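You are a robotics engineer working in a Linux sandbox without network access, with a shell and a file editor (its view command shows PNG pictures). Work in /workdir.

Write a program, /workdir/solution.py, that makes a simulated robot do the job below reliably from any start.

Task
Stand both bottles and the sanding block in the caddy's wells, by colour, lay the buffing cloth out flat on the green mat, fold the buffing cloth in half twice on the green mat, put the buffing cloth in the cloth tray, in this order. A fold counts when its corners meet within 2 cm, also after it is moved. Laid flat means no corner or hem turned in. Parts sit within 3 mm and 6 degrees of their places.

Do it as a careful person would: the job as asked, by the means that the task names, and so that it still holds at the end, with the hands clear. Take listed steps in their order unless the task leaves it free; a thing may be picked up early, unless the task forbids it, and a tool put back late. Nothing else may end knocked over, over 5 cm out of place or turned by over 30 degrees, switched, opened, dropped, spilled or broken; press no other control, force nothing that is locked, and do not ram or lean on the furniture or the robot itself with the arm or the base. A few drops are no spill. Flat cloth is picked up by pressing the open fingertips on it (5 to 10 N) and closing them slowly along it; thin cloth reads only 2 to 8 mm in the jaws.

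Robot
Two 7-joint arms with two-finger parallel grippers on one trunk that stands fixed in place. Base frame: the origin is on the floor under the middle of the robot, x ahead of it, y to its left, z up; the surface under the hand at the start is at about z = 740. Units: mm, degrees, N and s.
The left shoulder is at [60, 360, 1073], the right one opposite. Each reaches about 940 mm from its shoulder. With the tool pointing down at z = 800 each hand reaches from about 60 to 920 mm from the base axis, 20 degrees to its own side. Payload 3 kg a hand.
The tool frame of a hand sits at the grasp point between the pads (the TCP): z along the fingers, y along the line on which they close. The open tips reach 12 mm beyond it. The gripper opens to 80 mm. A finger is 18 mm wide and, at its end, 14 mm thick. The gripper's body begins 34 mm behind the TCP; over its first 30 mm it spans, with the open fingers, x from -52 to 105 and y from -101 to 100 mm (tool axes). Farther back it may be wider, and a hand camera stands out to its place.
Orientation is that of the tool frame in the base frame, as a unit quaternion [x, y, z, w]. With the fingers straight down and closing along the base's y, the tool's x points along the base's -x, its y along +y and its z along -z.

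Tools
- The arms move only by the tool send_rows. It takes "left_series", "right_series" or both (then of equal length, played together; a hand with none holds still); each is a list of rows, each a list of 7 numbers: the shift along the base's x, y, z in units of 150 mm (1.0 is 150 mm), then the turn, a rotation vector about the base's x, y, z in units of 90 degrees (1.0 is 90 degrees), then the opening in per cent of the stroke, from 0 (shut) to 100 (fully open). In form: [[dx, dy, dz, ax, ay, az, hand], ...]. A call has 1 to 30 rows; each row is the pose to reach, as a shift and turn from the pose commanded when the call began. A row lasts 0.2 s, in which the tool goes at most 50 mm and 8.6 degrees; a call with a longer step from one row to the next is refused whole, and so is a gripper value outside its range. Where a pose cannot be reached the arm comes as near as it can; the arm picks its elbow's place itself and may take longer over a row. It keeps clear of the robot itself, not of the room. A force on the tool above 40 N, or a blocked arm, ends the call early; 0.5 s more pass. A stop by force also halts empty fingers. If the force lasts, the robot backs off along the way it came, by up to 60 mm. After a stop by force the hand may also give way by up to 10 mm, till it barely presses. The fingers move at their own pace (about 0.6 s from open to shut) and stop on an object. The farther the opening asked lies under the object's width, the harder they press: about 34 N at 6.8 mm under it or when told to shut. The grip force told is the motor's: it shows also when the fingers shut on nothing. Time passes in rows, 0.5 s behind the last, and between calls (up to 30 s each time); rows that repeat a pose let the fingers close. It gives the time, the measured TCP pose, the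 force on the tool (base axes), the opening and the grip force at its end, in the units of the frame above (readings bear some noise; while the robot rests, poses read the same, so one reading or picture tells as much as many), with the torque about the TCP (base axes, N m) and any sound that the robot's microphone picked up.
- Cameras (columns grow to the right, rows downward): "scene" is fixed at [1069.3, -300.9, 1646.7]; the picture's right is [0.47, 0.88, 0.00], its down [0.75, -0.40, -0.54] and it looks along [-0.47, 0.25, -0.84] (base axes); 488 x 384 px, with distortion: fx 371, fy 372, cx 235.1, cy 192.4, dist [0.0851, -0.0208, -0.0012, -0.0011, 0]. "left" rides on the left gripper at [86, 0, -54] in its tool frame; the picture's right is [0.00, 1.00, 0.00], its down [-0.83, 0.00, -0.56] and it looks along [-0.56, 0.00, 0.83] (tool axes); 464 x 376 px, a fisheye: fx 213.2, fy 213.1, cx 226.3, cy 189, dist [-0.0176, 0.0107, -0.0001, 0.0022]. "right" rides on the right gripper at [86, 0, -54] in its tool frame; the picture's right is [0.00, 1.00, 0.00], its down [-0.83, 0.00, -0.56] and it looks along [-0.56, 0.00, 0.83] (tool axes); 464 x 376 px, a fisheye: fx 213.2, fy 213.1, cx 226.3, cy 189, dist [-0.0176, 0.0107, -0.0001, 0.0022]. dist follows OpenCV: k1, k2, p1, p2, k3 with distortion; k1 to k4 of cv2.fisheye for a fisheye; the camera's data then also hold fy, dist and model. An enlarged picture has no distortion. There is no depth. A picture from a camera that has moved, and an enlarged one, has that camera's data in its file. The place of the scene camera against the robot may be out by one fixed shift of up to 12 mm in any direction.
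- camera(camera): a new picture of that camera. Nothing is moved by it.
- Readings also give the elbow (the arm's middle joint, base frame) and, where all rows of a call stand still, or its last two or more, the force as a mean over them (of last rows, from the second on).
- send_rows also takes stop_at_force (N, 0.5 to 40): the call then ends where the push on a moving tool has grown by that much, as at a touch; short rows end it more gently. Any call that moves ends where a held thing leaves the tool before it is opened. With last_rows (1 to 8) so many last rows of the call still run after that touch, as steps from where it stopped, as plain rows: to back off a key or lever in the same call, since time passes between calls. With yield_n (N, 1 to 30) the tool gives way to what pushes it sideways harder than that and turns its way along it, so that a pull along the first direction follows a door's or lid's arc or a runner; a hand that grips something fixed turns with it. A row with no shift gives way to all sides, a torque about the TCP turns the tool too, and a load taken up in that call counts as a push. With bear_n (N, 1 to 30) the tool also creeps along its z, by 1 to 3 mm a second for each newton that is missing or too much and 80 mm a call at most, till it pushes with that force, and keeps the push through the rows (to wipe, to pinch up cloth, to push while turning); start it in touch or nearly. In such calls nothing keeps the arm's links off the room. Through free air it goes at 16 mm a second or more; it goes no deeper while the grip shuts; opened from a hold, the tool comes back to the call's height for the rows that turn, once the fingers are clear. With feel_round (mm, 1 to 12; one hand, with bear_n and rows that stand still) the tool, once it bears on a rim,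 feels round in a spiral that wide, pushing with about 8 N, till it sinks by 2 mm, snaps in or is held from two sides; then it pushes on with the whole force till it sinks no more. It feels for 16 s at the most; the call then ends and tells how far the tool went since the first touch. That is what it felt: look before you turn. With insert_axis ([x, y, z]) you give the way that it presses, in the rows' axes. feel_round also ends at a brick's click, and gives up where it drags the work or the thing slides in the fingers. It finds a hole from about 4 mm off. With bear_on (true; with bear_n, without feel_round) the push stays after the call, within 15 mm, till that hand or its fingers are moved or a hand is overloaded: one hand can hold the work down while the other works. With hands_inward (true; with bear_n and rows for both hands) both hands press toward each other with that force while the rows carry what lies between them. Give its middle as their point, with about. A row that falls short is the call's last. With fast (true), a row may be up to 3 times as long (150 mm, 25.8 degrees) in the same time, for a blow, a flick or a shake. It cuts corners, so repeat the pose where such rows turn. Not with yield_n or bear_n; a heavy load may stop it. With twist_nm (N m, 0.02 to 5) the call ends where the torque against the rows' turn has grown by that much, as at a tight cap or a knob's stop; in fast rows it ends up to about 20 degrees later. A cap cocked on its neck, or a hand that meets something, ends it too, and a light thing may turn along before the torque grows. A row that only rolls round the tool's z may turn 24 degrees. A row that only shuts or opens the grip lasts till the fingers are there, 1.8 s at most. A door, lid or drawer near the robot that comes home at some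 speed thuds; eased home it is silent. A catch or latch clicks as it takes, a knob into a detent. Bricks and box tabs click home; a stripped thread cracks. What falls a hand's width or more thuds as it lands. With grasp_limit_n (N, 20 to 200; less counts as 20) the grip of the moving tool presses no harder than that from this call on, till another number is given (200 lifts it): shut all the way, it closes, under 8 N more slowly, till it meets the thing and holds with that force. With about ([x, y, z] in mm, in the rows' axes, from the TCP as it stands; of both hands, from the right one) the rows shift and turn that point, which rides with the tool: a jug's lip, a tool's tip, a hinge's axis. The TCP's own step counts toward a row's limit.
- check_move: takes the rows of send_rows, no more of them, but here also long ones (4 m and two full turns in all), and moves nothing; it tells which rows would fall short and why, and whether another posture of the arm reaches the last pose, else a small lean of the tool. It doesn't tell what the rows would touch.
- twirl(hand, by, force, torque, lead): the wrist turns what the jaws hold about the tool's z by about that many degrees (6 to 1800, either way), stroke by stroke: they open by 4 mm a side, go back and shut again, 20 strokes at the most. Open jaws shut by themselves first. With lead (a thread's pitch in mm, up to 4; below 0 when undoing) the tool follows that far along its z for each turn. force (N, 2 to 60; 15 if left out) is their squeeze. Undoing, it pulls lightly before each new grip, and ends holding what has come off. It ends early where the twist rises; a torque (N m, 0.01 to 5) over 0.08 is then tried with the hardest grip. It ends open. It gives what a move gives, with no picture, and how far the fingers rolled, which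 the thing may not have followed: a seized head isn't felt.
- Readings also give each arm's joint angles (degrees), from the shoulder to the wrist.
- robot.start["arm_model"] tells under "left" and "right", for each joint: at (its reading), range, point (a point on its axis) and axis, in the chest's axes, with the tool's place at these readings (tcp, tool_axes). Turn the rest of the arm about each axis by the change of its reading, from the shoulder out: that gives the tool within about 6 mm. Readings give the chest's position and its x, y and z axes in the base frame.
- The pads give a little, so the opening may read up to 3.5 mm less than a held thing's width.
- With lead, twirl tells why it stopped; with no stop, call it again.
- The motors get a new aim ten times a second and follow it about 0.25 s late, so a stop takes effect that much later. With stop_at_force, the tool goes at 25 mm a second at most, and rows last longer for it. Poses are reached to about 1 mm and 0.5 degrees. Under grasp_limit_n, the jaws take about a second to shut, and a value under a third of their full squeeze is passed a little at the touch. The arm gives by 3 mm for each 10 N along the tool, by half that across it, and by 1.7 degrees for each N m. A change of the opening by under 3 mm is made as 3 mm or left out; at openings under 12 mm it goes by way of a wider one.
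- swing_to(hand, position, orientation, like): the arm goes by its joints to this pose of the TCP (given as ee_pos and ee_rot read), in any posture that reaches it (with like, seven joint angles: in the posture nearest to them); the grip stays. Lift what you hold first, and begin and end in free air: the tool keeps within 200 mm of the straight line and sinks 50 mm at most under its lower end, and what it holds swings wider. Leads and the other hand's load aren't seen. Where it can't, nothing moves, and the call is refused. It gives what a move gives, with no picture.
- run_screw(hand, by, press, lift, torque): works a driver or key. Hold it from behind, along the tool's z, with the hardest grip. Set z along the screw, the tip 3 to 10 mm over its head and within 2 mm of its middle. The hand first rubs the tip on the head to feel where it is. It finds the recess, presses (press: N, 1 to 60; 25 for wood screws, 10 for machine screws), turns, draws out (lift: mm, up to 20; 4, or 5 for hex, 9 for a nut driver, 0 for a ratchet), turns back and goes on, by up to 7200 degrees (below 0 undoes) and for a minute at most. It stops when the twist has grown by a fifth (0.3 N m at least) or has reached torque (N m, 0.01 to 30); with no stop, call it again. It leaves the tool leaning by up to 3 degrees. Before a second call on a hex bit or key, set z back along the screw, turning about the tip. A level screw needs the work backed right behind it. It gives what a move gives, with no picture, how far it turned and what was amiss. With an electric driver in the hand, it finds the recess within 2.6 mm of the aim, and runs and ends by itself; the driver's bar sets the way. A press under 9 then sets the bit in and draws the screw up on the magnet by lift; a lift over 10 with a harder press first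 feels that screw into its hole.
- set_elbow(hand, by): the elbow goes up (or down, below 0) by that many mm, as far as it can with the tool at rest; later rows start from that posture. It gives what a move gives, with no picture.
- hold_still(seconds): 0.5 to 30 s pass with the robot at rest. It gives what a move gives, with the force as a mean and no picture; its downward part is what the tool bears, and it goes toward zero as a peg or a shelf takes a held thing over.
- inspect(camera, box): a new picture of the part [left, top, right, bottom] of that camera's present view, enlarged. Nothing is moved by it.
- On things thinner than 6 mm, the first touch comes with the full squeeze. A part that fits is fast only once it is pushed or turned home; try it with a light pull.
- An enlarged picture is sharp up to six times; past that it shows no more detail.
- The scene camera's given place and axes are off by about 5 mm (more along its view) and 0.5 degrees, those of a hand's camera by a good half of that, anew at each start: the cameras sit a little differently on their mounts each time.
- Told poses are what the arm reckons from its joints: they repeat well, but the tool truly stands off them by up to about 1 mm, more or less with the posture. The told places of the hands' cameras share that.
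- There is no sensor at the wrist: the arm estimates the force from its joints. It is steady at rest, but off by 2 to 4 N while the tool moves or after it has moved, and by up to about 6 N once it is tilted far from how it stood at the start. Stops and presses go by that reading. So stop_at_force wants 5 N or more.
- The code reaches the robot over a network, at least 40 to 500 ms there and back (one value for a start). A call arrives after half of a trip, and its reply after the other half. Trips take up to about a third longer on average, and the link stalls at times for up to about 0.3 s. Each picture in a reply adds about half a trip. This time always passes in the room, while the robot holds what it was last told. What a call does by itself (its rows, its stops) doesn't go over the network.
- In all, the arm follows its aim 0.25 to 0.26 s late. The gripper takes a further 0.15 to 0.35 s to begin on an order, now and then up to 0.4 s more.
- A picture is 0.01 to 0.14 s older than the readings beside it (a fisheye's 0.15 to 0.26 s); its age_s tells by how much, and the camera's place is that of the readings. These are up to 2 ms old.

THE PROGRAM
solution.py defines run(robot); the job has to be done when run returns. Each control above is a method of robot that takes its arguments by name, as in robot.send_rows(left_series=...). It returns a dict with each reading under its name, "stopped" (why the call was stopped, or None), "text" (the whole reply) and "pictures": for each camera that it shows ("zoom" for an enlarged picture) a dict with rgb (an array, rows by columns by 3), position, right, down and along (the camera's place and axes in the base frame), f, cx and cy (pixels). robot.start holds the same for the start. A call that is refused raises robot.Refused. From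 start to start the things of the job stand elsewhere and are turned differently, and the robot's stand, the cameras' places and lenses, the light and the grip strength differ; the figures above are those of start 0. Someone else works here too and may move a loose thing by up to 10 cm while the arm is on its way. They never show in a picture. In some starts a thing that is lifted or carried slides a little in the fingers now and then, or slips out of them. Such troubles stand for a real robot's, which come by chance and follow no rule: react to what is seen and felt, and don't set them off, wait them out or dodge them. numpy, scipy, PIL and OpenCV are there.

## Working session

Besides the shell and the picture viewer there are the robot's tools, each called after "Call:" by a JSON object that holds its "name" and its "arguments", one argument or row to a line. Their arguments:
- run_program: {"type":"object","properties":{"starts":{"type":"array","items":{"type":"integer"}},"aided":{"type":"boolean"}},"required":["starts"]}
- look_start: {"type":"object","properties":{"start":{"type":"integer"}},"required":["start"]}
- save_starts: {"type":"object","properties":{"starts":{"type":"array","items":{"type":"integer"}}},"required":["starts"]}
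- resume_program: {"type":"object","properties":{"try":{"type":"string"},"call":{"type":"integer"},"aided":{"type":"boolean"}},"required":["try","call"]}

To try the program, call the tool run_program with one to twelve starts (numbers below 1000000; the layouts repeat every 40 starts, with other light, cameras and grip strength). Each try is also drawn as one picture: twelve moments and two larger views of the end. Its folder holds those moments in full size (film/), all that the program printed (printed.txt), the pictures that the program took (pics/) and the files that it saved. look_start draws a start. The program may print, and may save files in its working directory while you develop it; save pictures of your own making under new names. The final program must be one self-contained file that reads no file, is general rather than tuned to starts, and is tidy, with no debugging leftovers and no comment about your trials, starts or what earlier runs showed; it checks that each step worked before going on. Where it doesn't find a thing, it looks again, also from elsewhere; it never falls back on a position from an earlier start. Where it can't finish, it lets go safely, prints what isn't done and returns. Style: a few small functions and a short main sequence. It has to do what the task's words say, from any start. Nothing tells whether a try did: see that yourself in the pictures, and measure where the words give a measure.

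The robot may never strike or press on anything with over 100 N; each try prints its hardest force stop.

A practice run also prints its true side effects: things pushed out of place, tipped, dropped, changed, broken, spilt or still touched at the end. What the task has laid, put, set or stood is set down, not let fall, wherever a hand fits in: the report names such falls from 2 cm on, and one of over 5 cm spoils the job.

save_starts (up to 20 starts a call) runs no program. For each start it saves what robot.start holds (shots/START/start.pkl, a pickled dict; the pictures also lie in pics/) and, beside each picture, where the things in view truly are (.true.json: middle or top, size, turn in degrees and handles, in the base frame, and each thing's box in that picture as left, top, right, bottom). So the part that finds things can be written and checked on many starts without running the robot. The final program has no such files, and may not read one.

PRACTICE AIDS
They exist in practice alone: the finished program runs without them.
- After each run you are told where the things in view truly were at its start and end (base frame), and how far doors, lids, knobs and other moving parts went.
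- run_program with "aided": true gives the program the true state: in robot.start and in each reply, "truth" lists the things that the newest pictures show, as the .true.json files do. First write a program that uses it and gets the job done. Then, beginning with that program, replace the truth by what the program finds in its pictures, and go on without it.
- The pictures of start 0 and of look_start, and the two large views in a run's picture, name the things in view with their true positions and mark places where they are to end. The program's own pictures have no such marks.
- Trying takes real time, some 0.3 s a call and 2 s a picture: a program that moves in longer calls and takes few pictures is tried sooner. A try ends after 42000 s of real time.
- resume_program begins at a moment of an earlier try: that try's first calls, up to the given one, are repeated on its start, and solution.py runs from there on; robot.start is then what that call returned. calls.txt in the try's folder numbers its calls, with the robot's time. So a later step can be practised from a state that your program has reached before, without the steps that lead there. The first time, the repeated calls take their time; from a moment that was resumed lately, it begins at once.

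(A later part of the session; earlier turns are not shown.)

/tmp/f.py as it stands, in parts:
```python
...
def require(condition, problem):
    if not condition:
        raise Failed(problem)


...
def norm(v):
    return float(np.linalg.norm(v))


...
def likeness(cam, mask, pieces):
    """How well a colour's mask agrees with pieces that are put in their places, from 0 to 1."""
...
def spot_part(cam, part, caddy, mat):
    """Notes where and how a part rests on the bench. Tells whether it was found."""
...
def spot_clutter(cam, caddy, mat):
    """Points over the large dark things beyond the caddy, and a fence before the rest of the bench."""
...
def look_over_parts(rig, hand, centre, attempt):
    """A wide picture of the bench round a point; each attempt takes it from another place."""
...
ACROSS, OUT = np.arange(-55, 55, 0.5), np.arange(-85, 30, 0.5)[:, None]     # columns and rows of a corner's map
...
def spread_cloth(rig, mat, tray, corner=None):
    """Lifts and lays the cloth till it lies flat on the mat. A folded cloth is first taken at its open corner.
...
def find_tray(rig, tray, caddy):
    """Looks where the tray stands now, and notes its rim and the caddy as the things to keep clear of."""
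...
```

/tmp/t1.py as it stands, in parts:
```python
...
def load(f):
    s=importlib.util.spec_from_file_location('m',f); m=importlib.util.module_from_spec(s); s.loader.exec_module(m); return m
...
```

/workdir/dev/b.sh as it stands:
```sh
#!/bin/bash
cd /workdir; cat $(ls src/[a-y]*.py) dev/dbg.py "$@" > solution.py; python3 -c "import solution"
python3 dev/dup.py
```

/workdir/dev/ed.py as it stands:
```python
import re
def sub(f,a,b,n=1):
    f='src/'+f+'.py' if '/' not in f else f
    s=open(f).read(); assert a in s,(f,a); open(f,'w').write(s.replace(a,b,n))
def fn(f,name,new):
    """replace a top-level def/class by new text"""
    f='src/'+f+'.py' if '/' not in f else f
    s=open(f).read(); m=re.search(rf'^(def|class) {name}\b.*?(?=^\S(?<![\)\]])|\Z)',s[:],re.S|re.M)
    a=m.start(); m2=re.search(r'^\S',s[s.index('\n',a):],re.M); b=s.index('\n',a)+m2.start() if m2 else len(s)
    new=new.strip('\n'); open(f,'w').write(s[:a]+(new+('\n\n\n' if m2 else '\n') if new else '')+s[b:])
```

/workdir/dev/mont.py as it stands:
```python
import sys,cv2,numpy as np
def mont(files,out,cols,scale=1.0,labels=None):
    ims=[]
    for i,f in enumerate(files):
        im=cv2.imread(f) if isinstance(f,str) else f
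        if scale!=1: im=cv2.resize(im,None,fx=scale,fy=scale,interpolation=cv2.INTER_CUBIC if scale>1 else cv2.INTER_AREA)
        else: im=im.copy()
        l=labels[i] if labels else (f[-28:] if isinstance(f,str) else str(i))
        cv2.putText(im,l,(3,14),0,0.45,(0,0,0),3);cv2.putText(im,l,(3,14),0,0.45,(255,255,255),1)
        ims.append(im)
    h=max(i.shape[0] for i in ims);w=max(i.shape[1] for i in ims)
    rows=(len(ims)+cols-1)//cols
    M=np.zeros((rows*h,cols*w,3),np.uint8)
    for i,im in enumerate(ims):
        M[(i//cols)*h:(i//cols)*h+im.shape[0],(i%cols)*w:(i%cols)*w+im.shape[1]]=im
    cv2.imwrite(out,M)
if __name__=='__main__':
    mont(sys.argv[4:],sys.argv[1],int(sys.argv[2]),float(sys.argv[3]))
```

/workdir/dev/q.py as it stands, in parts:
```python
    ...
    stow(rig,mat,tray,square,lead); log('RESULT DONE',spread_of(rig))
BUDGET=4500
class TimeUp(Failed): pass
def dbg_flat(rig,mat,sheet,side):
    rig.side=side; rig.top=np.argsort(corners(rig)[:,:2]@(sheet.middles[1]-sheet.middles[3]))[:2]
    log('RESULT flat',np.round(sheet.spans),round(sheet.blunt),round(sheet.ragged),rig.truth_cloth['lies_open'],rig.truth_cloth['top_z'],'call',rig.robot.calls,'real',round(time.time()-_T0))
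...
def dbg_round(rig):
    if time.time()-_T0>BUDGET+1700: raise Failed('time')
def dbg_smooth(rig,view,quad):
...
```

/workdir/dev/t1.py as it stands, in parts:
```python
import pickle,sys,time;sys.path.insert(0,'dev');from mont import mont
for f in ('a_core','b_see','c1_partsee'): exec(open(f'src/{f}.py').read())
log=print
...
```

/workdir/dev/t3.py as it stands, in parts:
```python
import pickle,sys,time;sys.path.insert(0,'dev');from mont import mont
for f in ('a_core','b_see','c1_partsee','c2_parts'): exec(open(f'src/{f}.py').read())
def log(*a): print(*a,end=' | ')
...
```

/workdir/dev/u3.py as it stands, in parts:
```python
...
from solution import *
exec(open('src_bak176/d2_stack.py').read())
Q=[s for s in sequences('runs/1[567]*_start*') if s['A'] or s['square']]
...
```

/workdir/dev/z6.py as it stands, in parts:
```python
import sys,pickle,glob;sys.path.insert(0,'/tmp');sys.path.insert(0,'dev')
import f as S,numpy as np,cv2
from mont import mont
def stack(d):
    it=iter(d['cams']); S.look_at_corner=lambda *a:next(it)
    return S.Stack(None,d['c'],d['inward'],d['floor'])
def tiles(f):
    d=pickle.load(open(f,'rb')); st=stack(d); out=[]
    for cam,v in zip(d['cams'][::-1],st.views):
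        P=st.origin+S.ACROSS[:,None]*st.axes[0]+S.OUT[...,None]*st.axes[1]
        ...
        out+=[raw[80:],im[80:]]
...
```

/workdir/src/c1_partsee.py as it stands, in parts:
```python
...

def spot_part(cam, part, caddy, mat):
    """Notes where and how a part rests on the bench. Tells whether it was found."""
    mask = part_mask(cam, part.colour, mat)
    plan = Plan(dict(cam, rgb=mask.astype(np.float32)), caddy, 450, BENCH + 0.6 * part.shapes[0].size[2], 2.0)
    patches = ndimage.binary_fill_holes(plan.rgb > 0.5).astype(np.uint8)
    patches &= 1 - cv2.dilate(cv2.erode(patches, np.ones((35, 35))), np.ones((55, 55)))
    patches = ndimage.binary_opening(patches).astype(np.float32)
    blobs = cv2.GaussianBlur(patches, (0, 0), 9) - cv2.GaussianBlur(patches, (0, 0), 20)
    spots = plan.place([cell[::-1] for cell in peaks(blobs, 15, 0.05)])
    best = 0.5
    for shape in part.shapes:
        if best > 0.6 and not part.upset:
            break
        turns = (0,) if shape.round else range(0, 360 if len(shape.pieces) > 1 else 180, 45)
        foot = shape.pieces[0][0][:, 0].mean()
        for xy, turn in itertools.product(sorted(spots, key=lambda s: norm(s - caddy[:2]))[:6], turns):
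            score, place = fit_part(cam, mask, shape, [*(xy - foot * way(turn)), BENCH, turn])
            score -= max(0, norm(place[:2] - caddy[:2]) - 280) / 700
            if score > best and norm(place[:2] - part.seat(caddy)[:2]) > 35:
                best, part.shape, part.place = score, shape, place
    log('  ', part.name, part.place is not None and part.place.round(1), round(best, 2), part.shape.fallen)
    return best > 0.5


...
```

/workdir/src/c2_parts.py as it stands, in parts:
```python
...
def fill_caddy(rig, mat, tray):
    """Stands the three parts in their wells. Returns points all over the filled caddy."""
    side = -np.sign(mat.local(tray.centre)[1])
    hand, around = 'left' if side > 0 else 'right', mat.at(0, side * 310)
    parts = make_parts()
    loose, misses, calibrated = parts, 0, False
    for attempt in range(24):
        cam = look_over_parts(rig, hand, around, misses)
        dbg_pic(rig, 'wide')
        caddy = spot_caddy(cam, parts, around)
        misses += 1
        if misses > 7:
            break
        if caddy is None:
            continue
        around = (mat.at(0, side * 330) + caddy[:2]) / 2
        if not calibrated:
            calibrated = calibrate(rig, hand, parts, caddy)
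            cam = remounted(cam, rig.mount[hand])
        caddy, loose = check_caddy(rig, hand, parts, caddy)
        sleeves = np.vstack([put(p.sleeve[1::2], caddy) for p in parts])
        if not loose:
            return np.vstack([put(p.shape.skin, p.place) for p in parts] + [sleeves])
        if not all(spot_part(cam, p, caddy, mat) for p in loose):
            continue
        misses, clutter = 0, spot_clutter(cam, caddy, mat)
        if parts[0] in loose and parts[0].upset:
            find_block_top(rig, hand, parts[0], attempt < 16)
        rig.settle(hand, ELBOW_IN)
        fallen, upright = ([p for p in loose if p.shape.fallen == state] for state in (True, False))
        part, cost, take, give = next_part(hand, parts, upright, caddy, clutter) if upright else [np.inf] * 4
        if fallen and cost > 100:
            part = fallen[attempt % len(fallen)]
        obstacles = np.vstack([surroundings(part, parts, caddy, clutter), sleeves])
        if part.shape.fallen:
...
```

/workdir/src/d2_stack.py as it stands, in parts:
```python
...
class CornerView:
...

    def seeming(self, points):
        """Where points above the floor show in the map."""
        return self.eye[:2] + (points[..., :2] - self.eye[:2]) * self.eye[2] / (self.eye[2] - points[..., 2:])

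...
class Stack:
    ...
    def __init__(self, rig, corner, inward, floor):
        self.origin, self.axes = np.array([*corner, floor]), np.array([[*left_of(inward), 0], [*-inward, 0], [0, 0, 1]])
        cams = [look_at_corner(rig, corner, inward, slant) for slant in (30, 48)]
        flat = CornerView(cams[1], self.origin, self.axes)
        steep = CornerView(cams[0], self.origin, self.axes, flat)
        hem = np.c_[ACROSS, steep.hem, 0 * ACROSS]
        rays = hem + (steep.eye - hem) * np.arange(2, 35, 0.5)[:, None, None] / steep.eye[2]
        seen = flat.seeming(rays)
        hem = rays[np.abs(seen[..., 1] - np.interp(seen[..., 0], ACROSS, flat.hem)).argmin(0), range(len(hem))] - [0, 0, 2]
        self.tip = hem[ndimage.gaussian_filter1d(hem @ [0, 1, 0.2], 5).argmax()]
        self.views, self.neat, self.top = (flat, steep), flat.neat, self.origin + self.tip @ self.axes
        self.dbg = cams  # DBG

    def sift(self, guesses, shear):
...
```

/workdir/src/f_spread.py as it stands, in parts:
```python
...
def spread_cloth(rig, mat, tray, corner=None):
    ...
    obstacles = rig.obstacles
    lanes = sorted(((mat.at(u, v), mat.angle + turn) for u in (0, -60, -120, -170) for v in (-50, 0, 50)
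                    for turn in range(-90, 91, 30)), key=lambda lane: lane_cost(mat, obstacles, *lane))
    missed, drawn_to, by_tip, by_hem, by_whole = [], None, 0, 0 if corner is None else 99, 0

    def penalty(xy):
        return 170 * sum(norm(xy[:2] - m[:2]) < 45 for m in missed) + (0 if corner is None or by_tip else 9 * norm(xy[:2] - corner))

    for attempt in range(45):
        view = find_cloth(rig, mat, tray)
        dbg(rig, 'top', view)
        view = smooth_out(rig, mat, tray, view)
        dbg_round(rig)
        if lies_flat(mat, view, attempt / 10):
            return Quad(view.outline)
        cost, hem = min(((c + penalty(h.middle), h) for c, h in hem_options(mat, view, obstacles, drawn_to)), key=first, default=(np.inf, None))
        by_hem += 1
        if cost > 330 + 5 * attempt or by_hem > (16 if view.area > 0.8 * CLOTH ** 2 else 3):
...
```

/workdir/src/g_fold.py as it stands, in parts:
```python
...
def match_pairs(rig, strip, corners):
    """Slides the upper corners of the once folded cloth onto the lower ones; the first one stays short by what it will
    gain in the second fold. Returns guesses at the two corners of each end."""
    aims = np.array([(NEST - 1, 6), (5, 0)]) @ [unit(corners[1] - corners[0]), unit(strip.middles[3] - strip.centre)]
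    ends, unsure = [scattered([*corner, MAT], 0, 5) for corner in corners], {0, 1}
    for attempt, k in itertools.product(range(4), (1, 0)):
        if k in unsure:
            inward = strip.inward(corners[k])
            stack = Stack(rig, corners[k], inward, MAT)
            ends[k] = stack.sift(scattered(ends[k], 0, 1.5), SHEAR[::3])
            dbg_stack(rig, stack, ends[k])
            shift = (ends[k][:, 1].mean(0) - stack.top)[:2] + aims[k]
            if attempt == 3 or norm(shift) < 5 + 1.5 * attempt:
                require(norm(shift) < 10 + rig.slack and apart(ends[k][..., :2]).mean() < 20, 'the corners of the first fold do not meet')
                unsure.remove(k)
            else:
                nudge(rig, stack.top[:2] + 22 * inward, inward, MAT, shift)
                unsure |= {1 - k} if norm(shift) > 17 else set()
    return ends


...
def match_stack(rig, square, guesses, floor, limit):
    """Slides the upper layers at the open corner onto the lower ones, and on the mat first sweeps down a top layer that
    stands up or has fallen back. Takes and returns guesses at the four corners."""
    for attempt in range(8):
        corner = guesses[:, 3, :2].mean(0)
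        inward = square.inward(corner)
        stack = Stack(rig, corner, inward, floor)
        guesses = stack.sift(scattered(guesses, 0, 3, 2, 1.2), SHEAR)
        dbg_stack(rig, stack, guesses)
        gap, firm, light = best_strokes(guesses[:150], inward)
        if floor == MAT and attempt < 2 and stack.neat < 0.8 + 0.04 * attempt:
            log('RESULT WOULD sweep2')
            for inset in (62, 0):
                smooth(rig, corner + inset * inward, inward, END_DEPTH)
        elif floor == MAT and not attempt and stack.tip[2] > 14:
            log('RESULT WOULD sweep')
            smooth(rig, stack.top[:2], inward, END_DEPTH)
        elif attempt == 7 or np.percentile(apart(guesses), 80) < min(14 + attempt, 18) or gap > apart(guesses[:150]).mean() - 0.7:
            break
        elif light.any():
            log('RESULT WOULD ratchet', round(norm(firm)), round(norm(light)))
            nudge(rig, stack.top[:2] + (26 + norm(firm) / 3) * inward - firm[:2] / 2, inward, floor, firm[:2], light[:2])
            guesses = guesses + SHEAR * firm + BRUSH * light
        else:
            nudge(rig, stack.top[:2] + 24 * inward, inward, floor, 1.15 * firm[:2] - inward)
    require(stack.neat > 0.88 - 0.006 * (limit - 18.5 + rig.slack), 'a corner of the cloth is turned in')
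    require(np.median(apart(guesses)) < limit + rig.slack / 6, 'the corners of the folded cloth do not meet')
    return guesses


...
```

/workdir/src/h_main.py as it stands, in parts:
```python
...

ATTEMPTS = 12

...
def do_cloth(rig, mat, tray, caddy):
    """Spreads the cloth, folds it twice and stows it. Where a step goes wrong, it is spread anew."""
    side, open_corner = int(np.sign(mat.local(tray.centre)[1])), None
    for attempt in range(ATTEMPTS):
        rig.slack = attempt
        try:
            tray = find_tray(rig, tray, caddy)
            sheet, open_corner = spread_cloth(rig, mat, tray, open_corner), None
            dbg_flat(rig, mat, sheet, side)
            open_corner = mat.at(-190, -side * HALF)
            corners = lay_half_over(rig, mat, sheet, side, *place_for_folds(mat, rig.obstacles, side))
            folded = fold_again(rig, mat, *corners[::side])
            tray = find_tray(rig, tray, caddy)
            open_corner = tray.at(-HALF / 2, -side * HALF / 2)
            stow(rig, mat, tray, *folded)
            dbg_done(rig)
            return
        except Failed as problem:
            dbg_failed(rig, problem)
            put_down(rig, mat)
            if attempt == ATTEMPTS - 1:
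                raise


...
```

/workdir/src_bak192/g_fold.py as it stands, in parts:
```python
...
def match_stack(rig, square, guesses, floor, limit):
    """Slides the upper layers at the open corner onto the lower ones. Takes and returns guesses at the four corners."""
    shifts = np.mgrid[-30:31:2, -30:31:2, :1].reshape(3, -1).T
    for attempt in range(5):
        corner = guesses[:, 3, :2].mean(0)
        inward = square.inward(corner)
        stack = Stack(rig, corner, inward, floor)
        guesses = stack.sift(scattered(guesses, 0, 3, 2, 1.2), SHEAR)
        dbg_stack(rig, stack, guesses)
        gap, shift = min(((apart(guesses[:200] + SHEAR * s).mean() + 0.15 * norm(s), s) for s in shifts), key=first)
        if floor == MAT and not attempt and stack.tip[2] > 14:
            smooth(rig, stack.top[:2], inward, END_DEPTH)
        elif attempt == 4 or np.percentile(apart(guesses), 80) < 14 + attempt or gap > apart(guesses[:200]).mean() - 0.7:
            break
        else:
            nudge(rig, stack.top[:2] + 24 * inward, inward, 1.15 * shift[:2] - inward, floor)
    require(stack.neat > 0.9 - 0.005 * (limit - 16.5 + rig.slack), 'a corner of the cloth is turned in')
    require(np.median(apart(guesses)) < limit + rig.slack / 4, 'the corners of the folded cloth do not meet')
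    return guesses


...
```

View /workdir/dev/m1.png

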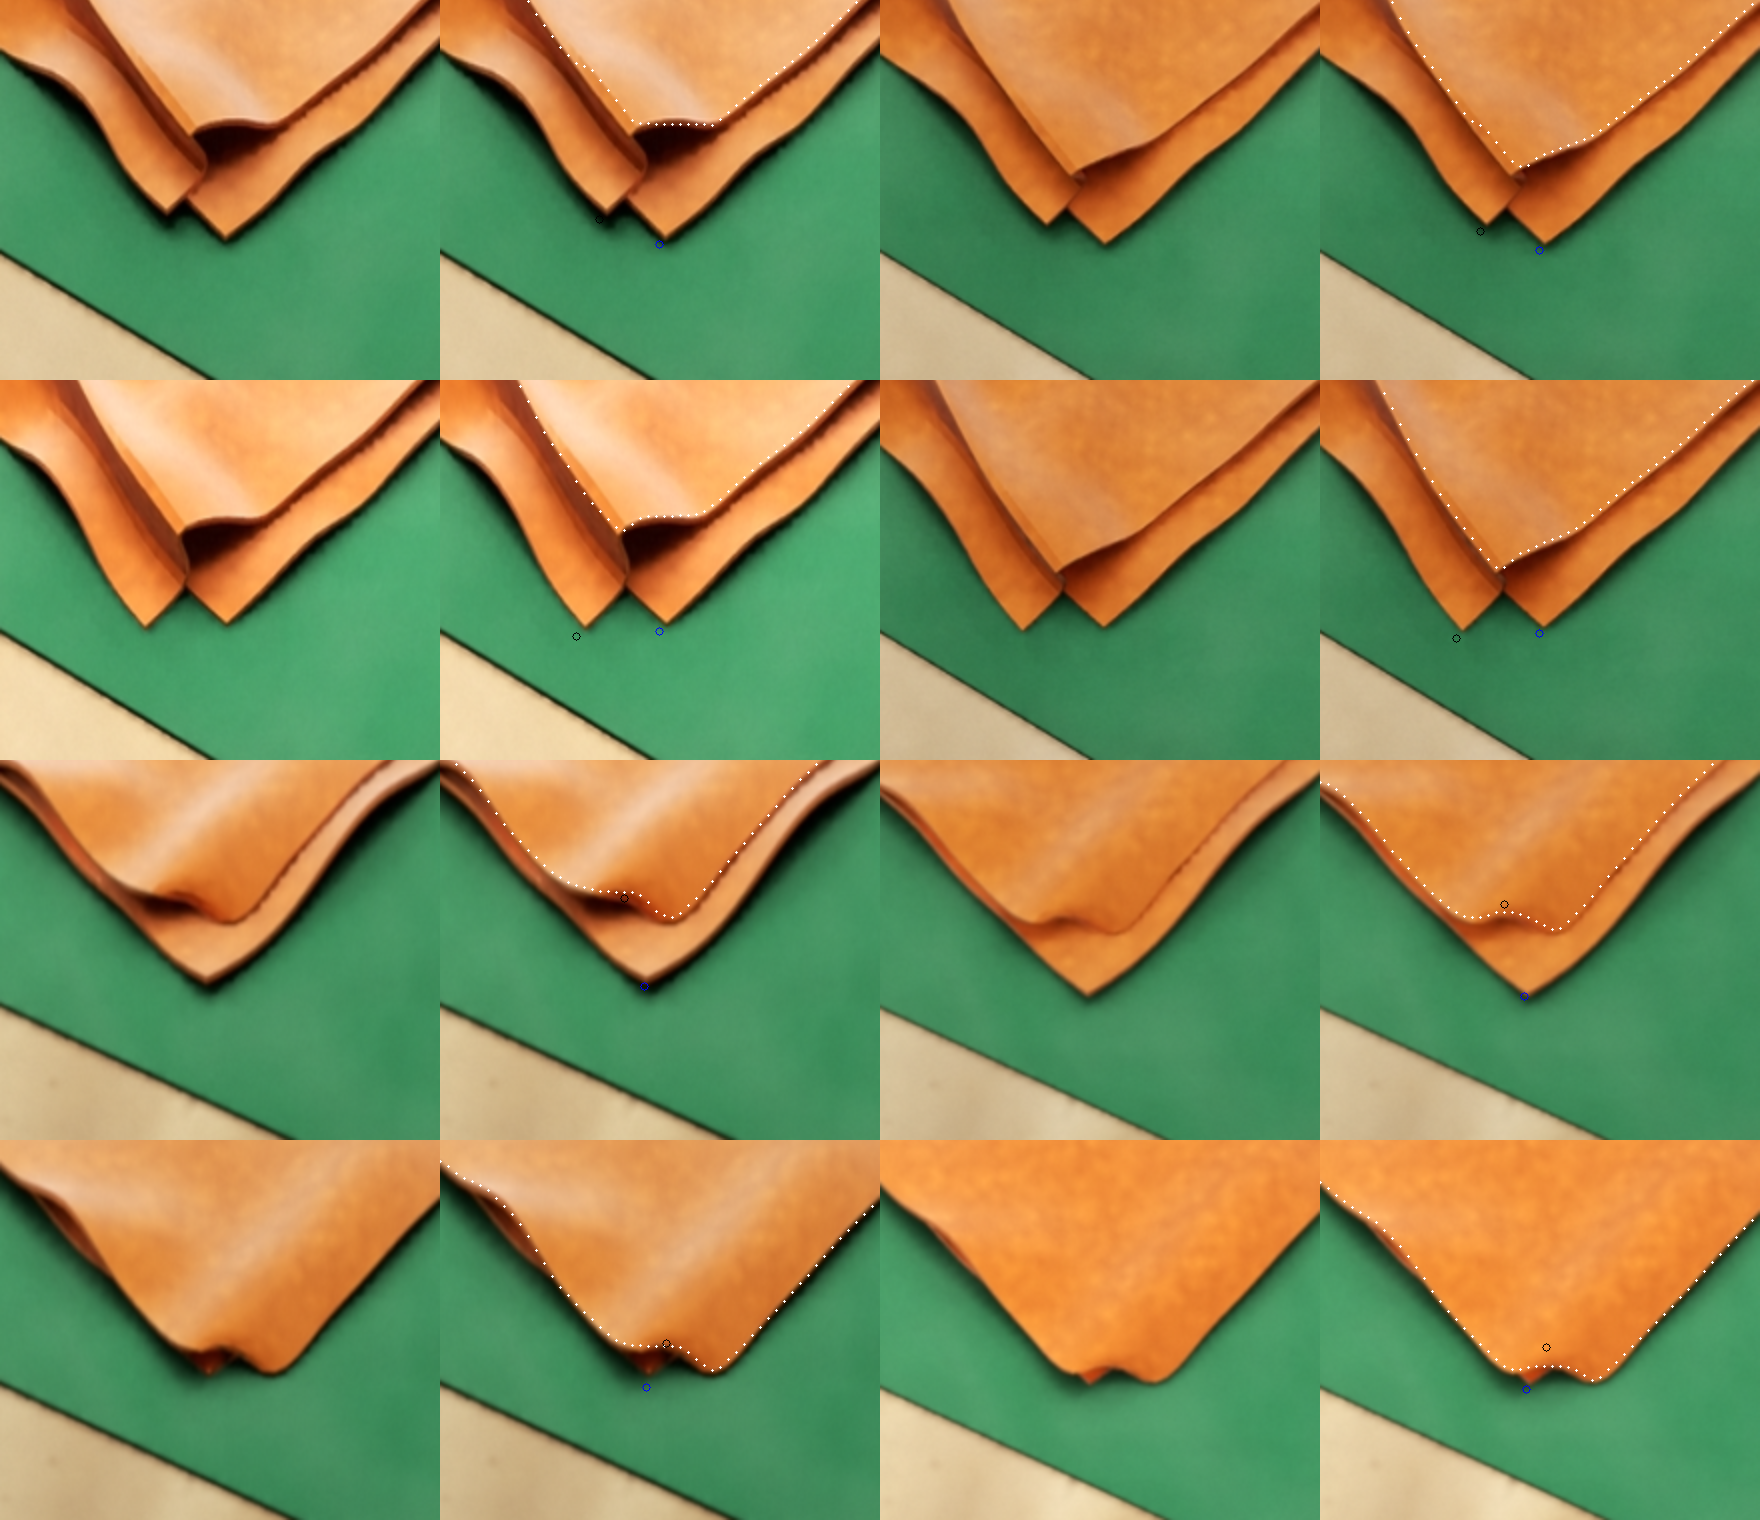

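```bash
cd /workdir && cat > dev/z7.py <<'E'
import sys,pickle,glob;sys.path.insert(0,'/tmp');sys.path.insert(0,'dev')
from z6 import *
from multiprocessing import Pool
cv2.setNumThreads(1)
def job(f):
    d=pickle.load(open(f,'rb'))
    if 'cams' not in d or len(d['cams'])!=2: return None
    st=stack(d); C=(d['C'][list(d['ids'])]-st.origin)@st.axes.T
    return dict(f=f,hems=[v.hem for v in st.views],rims=[v.rim for v in st.views],tip=st.tip,neat=[v.neat for v in st.views],C=C)
fs=[f for f in sorted(glob.glob('runs/*/c[0-9]*_*.pkl')) if int(f[5:8])>=185]
R=[r for r in Pool(2).map(job,fs) if r]; pickle.dump(R,open('/tmp/R.pkl','wb')); print(len(R))
E
OMP_NUM_THREADS=1 python3 dev/z7.py; cat > dev/z8.py <<'E'
import pickle,numpy as np
R=pickle.load(open('/tmp/R.pkl','rb')); A=np.arange(-55,55,.5)
def blunt(h,x):
    near=np.abs(A-x)<26
    l,r=(h-A)[near].max(),(h+A)[near].max()
    return np.hypot(A-(r-l)/2,h-(l+r)/2).min()
for kind in ('strip','square','tray'):
    Q=[r for r in R if kind in r['f']]
    for r in Q: r['b']=[blunt(h,r['tip'][0]) for h in r['hems']]; r['e']=np.linalg.norm((r['tip']-r['C'][-1])[:2])
    g=[r for r in Q if r['e']<8]; print(kind,len(Q),len(g),'good pct',np.percentile([r['b'] for r in g],[50,80,90,95,99],axis=0).T.round(1).tolist())
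    print(' '.join(f"{r['f'][5:8]}/{r['f'].split('start')[1][:-4].replace('_'+kind,'')}:e{r['e']:.0f},b{r['b'][0]:.0f}/{r['b'][1]:.0f},n{100*r['neat'][0]:.0f}" for r in Q if r['e']>=9))
E
python3 dev/z8.py
```

```text
491
strip 282 254 good pct [[2.5, 7.5, 9.9, 11.5, 16.7], [2.3, 5.9, 8.4, 9.2, 13.4]]
186/82/c026:e10,b6/5,n85 186/82/c028:e12,b6/6,n93 186/83/c069:e11,b7/8,n78 186/83/c070:e10,b10/9,n79 186/85/c108:e20,b18/16,n84 186/85/c110:e20,b17/17,n77 186/85/c115:e10,b13/19,n71 186/88/c030:e30,b2/2,n85 186/88/c032:e34,b5/6,n91 186/88/c036:e33,b4/5,n93 186/88/c040:e34,b4/4,n93 186/88/c041:e29,b6/5,n68 186/88/c042:e36,b7/6,n78 186/92/c140:e11,b11/12,n74 186/92/c142:e13,b8/10,n80 186/92/c144:e15,b8/9,n78 195/123/c023:e11,b2/0,n92 195/123/c025:e11,b1/0,n94 195/123/c026:e10,b1/0,n91 195/123/c027:e11,b1/0,n94 197/166/c031:e10,b3/6,n93 197/166/c036:e9,b3/6,n92 197/179/c024:e13,b10/8,n81 197/179/c025:e14,b11/7,n84 197/179/c065:e12,b12/15,n89 197/179/c067:e12,b12/13,n89
square 118 102 good pct [[3.9, 8.1, 14.4, 16.3, 19.5], [3.1, 5.9, 10.3, 13.0, 16.5]]
186/83/c037:e12,b2/0,n68 186/86/c035:e13,b10/9,n77 186/92/c028:e100,b7/5,n82 186/92/c029:e104,b8/4,n81 186/92/c030:e102,b8/4,n73 186/92/c075:e10,b3/5,n74 186/95/c028:e28,b8/7,n79 186/95/c047:e71,b1/1,n61 186/95/c085:e16,b15/11,n76 186/95/c108:e47,b1/2,n83 186/95/c109:e37,b9/11,n68 186/95/c110:e42,b17/16,n66 186/95/c135:e66,b23/17,n72 195/125/c027:e17,b3/3,n79 197/160/c035:e9,b1/1,n91
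tray 91 91 good pct [[2.7, 5.3, 6.6, 9.9, 19.5], [2.2, 3.4, 4.1, 5.8, 15.8]]
```

```bash
cd /workdir && cat >> dev/z8.py <<'E'
import sys; sys.path.insert(0,'dev')
from z6 import *
Q=sorted([r for r in R if 'strip' in r['f'] and r['e']<9 and min(r['b'])>7.5],key=lambda r:-min(r['b']))[:24]
mont([cv2.resize(tiles(r['f'])[1],(264,228)) for r in Q],'dev/m1.png',6,1,[f"{r['f'][5:8]}/{r['f'].split('start')[1][:-10]} b{r['b'][0]:.0f}/{r['b'][1]:.0f} e{r['e']:.0f} z{r['tip'][2]:.0f}" for r in Q])
E
rm -f dev/m1.png; python3 dev/z8.py >/dev/null
```

```text
(no output)
```

View /workdir/dev/m1.png

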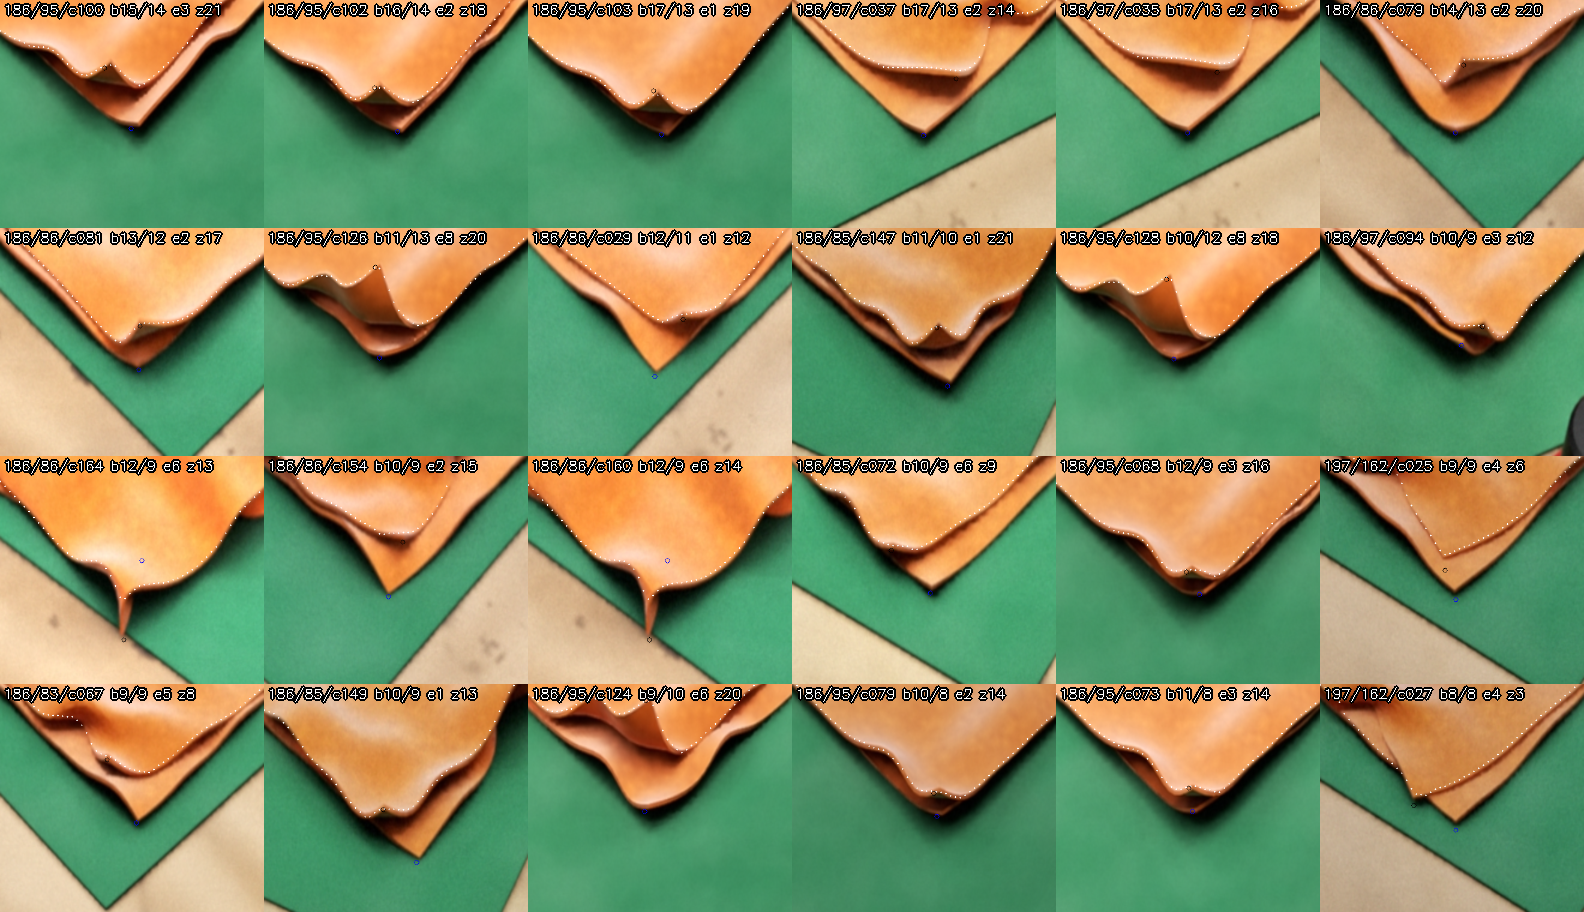

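```bash
cd /workdir && python3 - <<'E'
import sys; sys.path.insert(0,'dev')
from ed import *
sub('d2_stack',"""        self.dbg = cams  # DBG
""","""        self.tucked = self.tip[2] < 11 and min(view.bluntness(self.tip[0]) for view in self.views) > 11
        self.dbg = cams  # DBG
""")
sub('d2_stack',"""    def seeming(self""",'''    def bluntness(self, across):
        """How far the top hem stays from the square corner round its tip."""
        left, right = ((self.hem + sense * ACROSS)[np.abs(ACROSS - across) < 26].max() for sense in (-1, 1))
        return np.hypot(ACROSS - (right - left) / 2, self.hem - (left + right) / 2).min()

    def seeming(self''')
sub('g_fold',"""                unsure.remove(k)
""","""                require(not stack.tucked or rig.slack > 3, 'a corner of the first fold is tucked under')
                unsure.remove(k)
""")
sub('g_fold',"min(14 + attempt, 18)","min(15 + 1.5 * attempt, 18.5)")
sub('f_spread',"for attempt in range(45):\n","for attempt in range(60):\n        require(len(missed) < 16, 'the cloth cannot be lifted')\n")
sub('h_main',"ATTEMPTS = 12","ATTEMPTS = 8")
sub('h_main',"""        rig.slack = attempt
        try:
            tray = find_tray(rig, tray, caddy)
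            sheet, open_corner = spread_cloth(rig, mat, tray, open_corner), None
            dbg_flat(rig, mat, sheet, side)
""","""        rig.slack, tray = attempt, find_tray(rig, tray, caddy)
        sheet = spread_cloth(rig, mat, tray, open_corner)
        dbg_flat(rig, mat, sheet, side)
        try:
""")
sub('g_fold',"rig.slack / 6","rig.slack / 4")
sub('c2_parts',"loose, misses, calibrated = parts, 0, False","loose, seen, misses, calibrated = parts, set(), 0, False")
sub('c2_parts',"""        if not all(spot_part(cam, p, caddy, mat) for p in loose):
            continue
        misses, clutter = 0, spot_clutter(cam, caddy, mat)
""","""        seen |= {p for p in loose if p not in seen and spot_part(cam, p, caddy, mat)}
        if not seen.issuperset(loose):
            continue
        seen, misses, clutter = set(), 0, spot_clutter(cam, caddy, mat)
""")
E
cat >> dev/z8.py <<'E'
print([(r['f'][5:],round(r['e']),np.round(r['b']).tolist(),r['tip'][2]) for r in R if min(r['b'])>10.5 and r['tip'][2]<12])
E
python3 dev/z8.py | tail -1; cat src/d1_clothsee.py | sed -n '/^def look_down/,$p'; sed -n '24,40p' runs/197_start166/log.txt | cut -c1-120;  grep -c "_wide" runs/19[57]*/log.txt | tr '\n' ' '
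```

```text
[('186_start92/c140_strip.pkl', 11, [11.0, 12.0], np.float64(8.5)), ('186_start95/c110_square.pkl', 42, [17.0, 16.0], np.float64(3.5)), ('186_start95/c135_square.pkl', 66, [23.0, 17.0], np.float64(4.5)), ('197_start179/c065_strip.pkl', 12, [12.0, 15.0], np.float64(10.5)), ('197_start179/c067_strip.pkl', 12, [12.0, 13.0], np.float64(9.0))]
def look_down(rig, hand, xy, half, turn=0, height=1.9):
    """An enlarged picture of the bench round a point, taken from above."""
    out = outward(hand, xy)
    for lean in range(-12, 40, 4):
        q = view_pose([*xy, MAT], max(height * half, 320), heading(out) - SIDE[hand] * turn, (lean + turn / 5) * out)
        if stretch(hand, q) < ARM_SPAN:
            break
    make_way(rig, hand)
    rig.move({hand: [changed(rig.aim[hand], z=max(rig.aim[hand][2], 950)), q]}, hold=1)
    rig.settle(hand)
    return picture(rig, hand, put(box_body(2 * half, 2 * half, 0, 0), [*xy, MAT, q[3]]))


def measure_mat(rig, hand, mat):
    """Views the mat from three sides, which also tells how the camera sits on the hand."""
    cams = [look_down(rig, hand, mat.centre, 260, *view) for view in ((150, 1.7), (75, 1.3), (0, 1.9))]
    views = [(cam, colour_mask(cam['rgb'], 'green'), box_body(*MAT_SIZE, 0, MAT - BENCH)) for cam in cams]
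    place, share, mount = fit(views, [*mat.centre, BENCH, mat.angle], (16, 8, 4, 2), with_mount=True)
    log('mat', hand, place.round(1).tolist(), round(share, 2), mount.round(2).tolist())
    if share < 0.5:
        return mat
    rig.mount[hand] += mount
    return Rect(place, place[3], MAT_SIZE)


def see_cloth(rig, mat, xy, half=235):
    return ClothView(Plan(look_down(rig, nearer_hand(xy), xy, half), xy, half + 40, MAT + 2), mat)


def find_cloth(rig, mat, tray):
    """A view of the whole cloth; it is looked for on the mat first, then round it."""
    for xy in (mat.at(-30, 0), tray.centre, mat.at(-230, 0), 2 * mat.centre - tray.centre, mat.at(150, 0)):
        try:
            view = see_cloth(rig, mat, xy)
            return view if view.whole else see_cloth(rig, mat, view.centre, 270)
        except Failed:
            continue
    raise Failed('the cloth was not found')
   seated? sanding block 0.56 0.44 0.67
   seated? sealant bottle 0.61 0.38 0.66
   seated? polish bottle 0.38 0.27 0.57
close [743.3  43.3 740.  166.5] [744.0, 44.0, 754.0]
   sanding block [603.5 213.8 740.    5.3] 0.99 False
   sealant bottle [873.   12.1 740.  -40.3] 0.8 False
   polish bottle [521.9 111.9 740.    1.7] 0.98 False
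settle left [42.7, 31.2, -21.2, 93.6, 14.5, 47.8, -78.5] -> [47.0, 32.2, -26.4, 93.4, 18.3, 48.5, -80.6] 2.3 None
order [('sanding block', 10), ('sealant bottle', 67), ('polish bottle', 1)]
hover sanding block [-0.3 -0.   0.   0.1] 0.97 [ 604.  214.  777. -175.  -12.   -1.   52.]
p07_hover t 55.7 call 26 [[31.3, 31.9, -17.6, 114.5, 18.3, 47.6, -173.5]]
grip 30.0 38.2 [603.5 212.9 776.8]
carried [10, 10, 10, 10, 10, 10, 10, 10, 10, 10, 10, 10, 10, 10, 10, 10, 10, 10, 10, 10, 10, 49, 49, 49, 49, 49] 30.0
  STOP call 31 stopped in row 11 (left hand): the force on the tool changed by as much as was asked; the commanded pose 
seat [ 0.6 -0.4 15.8] [-0.9, -1.0, -0.2]
  STOP call 33 stopped in row 4 (left hand): the force on the tool changed by as much as was asked; the commanded pose n
pushed [ 2.1 -0.6 16.4]
runs/195_start121/log.txt:4 runs/195_start123/log.txt:4 runs/195_start124/log.txt:5 runs/195_start125/log.txt:4 runs/195_start126/log.txt:6 runs/195_start128/log.txt:4 runs/195_start129/log.txt:4 runs/195_start131/log.txt:5 runs/195_start132/log.txt:4 runs/195_start135/log.txt:6 runs/195_start136/log.txt:4 runs/195_start90/log.txt:5 runs/197_start160/log.txt:4 runs/197_start162/log.txt:4 runs/197_start166/log.txt:6 runs/197_start167/log.txt:9 runs/197_start168/log.txt:5 runs/197_start172/log.txt:4 runs/197_start173/log.txt:4 runs/197_start174/log.txt:4 runs/197_start176/log.txt:4 runs/197_start177/log.txt:5 runs/197_start178/log.txt:4 runs/197_start179/log.txt:4 
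```

```bash
cd /workdir && python3 - <<'E'
import sys; sys.path.insert(0,'dev')
from ed import *
sub('c1_partsee','''def spot_part(cam, part, caddy, mat):
    """Notes where and how a part rests on the bench. Tells whether it was found."""''','''def spot_part(cam, part, caddy, mat, least):
    """Notes where and how a part rests on the bench. Tells whether it was found with at least this likeness."""''')
sub('c1_partsee',"    best = 0.5\n","    best = least\n")
sub('c1_partsee',"if best > 0.6 and not part.upset","if best > 0.62 and not part.upset")
sub('c1_partsee',"    return best > 0.5\n","    return best > least\n")
sub('c2_parts',"spot_part(cam, p, caddy, mat)}","spot_part(cam, p, caddy, mat, 0.6 if misses < 4 else 0.52)}")
sub('c2_parts',"look_over_parts(rig, hand, around, misses)","look_over_parts(rig, hand, around, misses + sum(len(p.failed) for p in loose) % 3)")
E
grep -v "seated?\|^caddy\|_close\|settle\|^close\|_hover\|STOP.*asked" runs/197_start167/log.txt | sed -n '1,/^mat/p' | cut -c1-140
```

```text
p01_wide t 9.2 call 6 []
calibrated 0.97 [-3.69 -0.14  4.05  0.11  0.15  0.04]
   sanding block [ 645.4 -244.3  740.    -7.4] 1.0 False
   sealant bottle False 0.5 False
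p03_wide t 30.3 call 16 []
   sanding block [ 645.1 -244.6  740.    -7.2] 0.99 False
   sealant bottle [ 674.1 -316.3  740.   -44.8] 0.65 False
   polish bottle [ 906.5 -379.3  740.    -6.1] 0.8 False
order [('polish bottle', 13), ('sealant bottle', 5), ('sanding block', 17)]
hover polish bottle [ 1.3 -0.1  0.  16.1] 0.9 [ 906. -379.  812.  -21.   22.   -9.   66.]
grip 41.6 42.9 [ 908.3 -378.9  811.9]
carried [10, 10, 10, 10, 10, 10, 49, 49, 49, 49, 49] 39.9
seat [ 1.  -0.2 29.9] [-0.8, -0.2, 1.2]
  STOP call 27 stopped in row 13 (right hand): the held thing left the tool; the commanded pose is now the measured one
p06_wide t 65.3 call 32 []
   sanding block [ 644.4 -244.2  740.   172. ] 1.0 False
   sealant bottle [ 677.9 -322.1  740.    -8.8] 0.59 False
   polish bottle [ 905.9 -382.2  740.    85.2] 0.83 False
order [('polish bottle', 13), ('sealant bottle', 5), ('sanding block', 17)]
hover polish bottle [ 1.8 -0.2  0.  18.2] 0.91 [ 906. -382.  812.  -20.   23.   -8.   66.]
grip 40.9 42.8 [ 907.5 -381.9  812.1]
carried [10, 10, 10, 10, 10, 10, 10, 49, 49, 49, 49, 49] 40.9
seat [0.3 0.6 0.2] [-1.4, -1.6, 4.0]
p09_wide t 98.3 call 46 []
   sanding block [ 644.5 -244.2  740.   172.2] 1.0 False
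   sealant bottle [ 677.8 -321.4  740.   -16.9] 0.61 False
order [('sealant bottle', 5), ('sanding block', 17)]
hover sealant bottle [-2.8  6.   0.  -8.8] 0.84 [ 678. -321.  804.   43.    9.    8.   56.]
grip 31.5 42.8 [ 675.3 -315.1  804.3]
carried [10, 10, 10, 10, 10, 10, 49, 49, 49, 49, 49] 31.5
seat [0.2 0.7 0.6] [-1.8, -0.2, 5.6]
p12_wide t 126.9 call 60 []
   sanding block [ 644.5 -244.3  740.   172.4] 1.0 False
order [('sanding block', 17)]
hover sanding block [0. 0. 0. 0.] 0.0 [ 645. -244.  777.  172.  -12.    2.   52.]
p15_wide t 147.9 call 68 []
   sanding block [ 604.2 -322.3  740.    -2.7] 0.99 False
p17_blocktop t 163.0 call 74 [[21.7, 18.7, -21.4, 121.8, 10.1, 41.3, -138.8]]
ink {None: 0.074, 0: 0.0, 90: 0.0, 180: 0.0, 270: 0.0} [49.5 29.5 46. ] [ 605. -322.  740.   -4.]
order [('sanding block', 17)]
hover sanding block [-0.4  0.2  0.   0.3] 0.98 [ 605. -322.  777.  176.  -12.    1.   52.]
grip 30.0 43.1 [ 604.2 -321.9  776.5]
carried [10, 10, 10, 10, 10, 10, 10, 10, 10, 10, 10, 10, 10, 10, 10, 10, 10, 10, 10, 10, 49, 49, 49, 49, 49, 49, 49] 29.2
seat [ 0.2 -0.  28.7] [-0.2, -0.5, 1.4]
p19_wide t 203.1 call 89 []
   sanding block [ 601.7 -321.6  740.    -2.2] 0.99 False
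p21_blocktop t 218.1 call 95 [[25.2, 18.8, -24.8, 122.2, 11.8, 41.4, -140.0]]
ink {None: 0.081, 0: 0.0, 90: 0.0, 180: 0.0, 270: 0.0} [49.5 29.5 46. ] [ 602. -322.  740.   -3.]
order [('sanding block', 17)]
hover sanding block [-0.1  0.5  0.   0.4] 0.98 [ 602. -322.  777.  177.  -12.    1.   52.]
grip 30.0 42.6 [ 601.7 -321.   776.7]
carried [10, 10, 10, 10, 10, 10, 10, 10, 10, 10, 10, 10, 10, 10, 10, 10, 10, 10, 10, 10, 49, 49, 49, 49, 49, 49, 49] 29.2
seat [ 1.   0.1 27.4] [-1.4, -0.3, 1.7]
p23_wide t 257.2 call 109 []
   sanding block [ 597.1 -321.3  740.   175.2] 0.99 False
p25_blocktop t 272.3 call 115 [[20.7, 17.2, -20.1, 123.9, 8.8, 40.1, -135.4]]
ink {None: 0.081, 0: 0.0, 90: 0.0, 180: 0.0, 270: 0.0} [49.5 29.5 46. ] [ 597. -321.  740.  176.]
order [('sanding block', 17)]
hover sanding block [-0.4  0.2  0.   1. ] 0.98 [ 597. -321.  777.  176.  -12.    1.   52.]
grip 30.0 42.8 [ 597.  -321.3  776.9]
carried [10, 10, 10, 10, 10, 10, 10, 10, 10, 10, 10, 10, 10, 10, 10, 10, 10, 10, 10, 10, 49, 49, 49, 49, 49, 49, 49] 30.0
seat [0.6 0.3 0.1] [0.2, -0.4, 3.9]
p27_wide t 304.3 call 129 []
mat left [704.7, 66.1, 740.0, 5.8] 0.98 [1.99, 2.73, -4.12, 0.02, 0.02, 0.03]
```

```bash
cd /workdir && sed -i 's/^BUDGET=4500/BUDGET=3400/; s/BUDGET+1700/BUDGET+900/' dev/q.py && dev/b.sh dev/q.py && python3 dev/final.py /tmp/f.py | tail -5
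```

```text
undefined set()
unused ['_', '__init__']
2009 lines; over 130: 19
```

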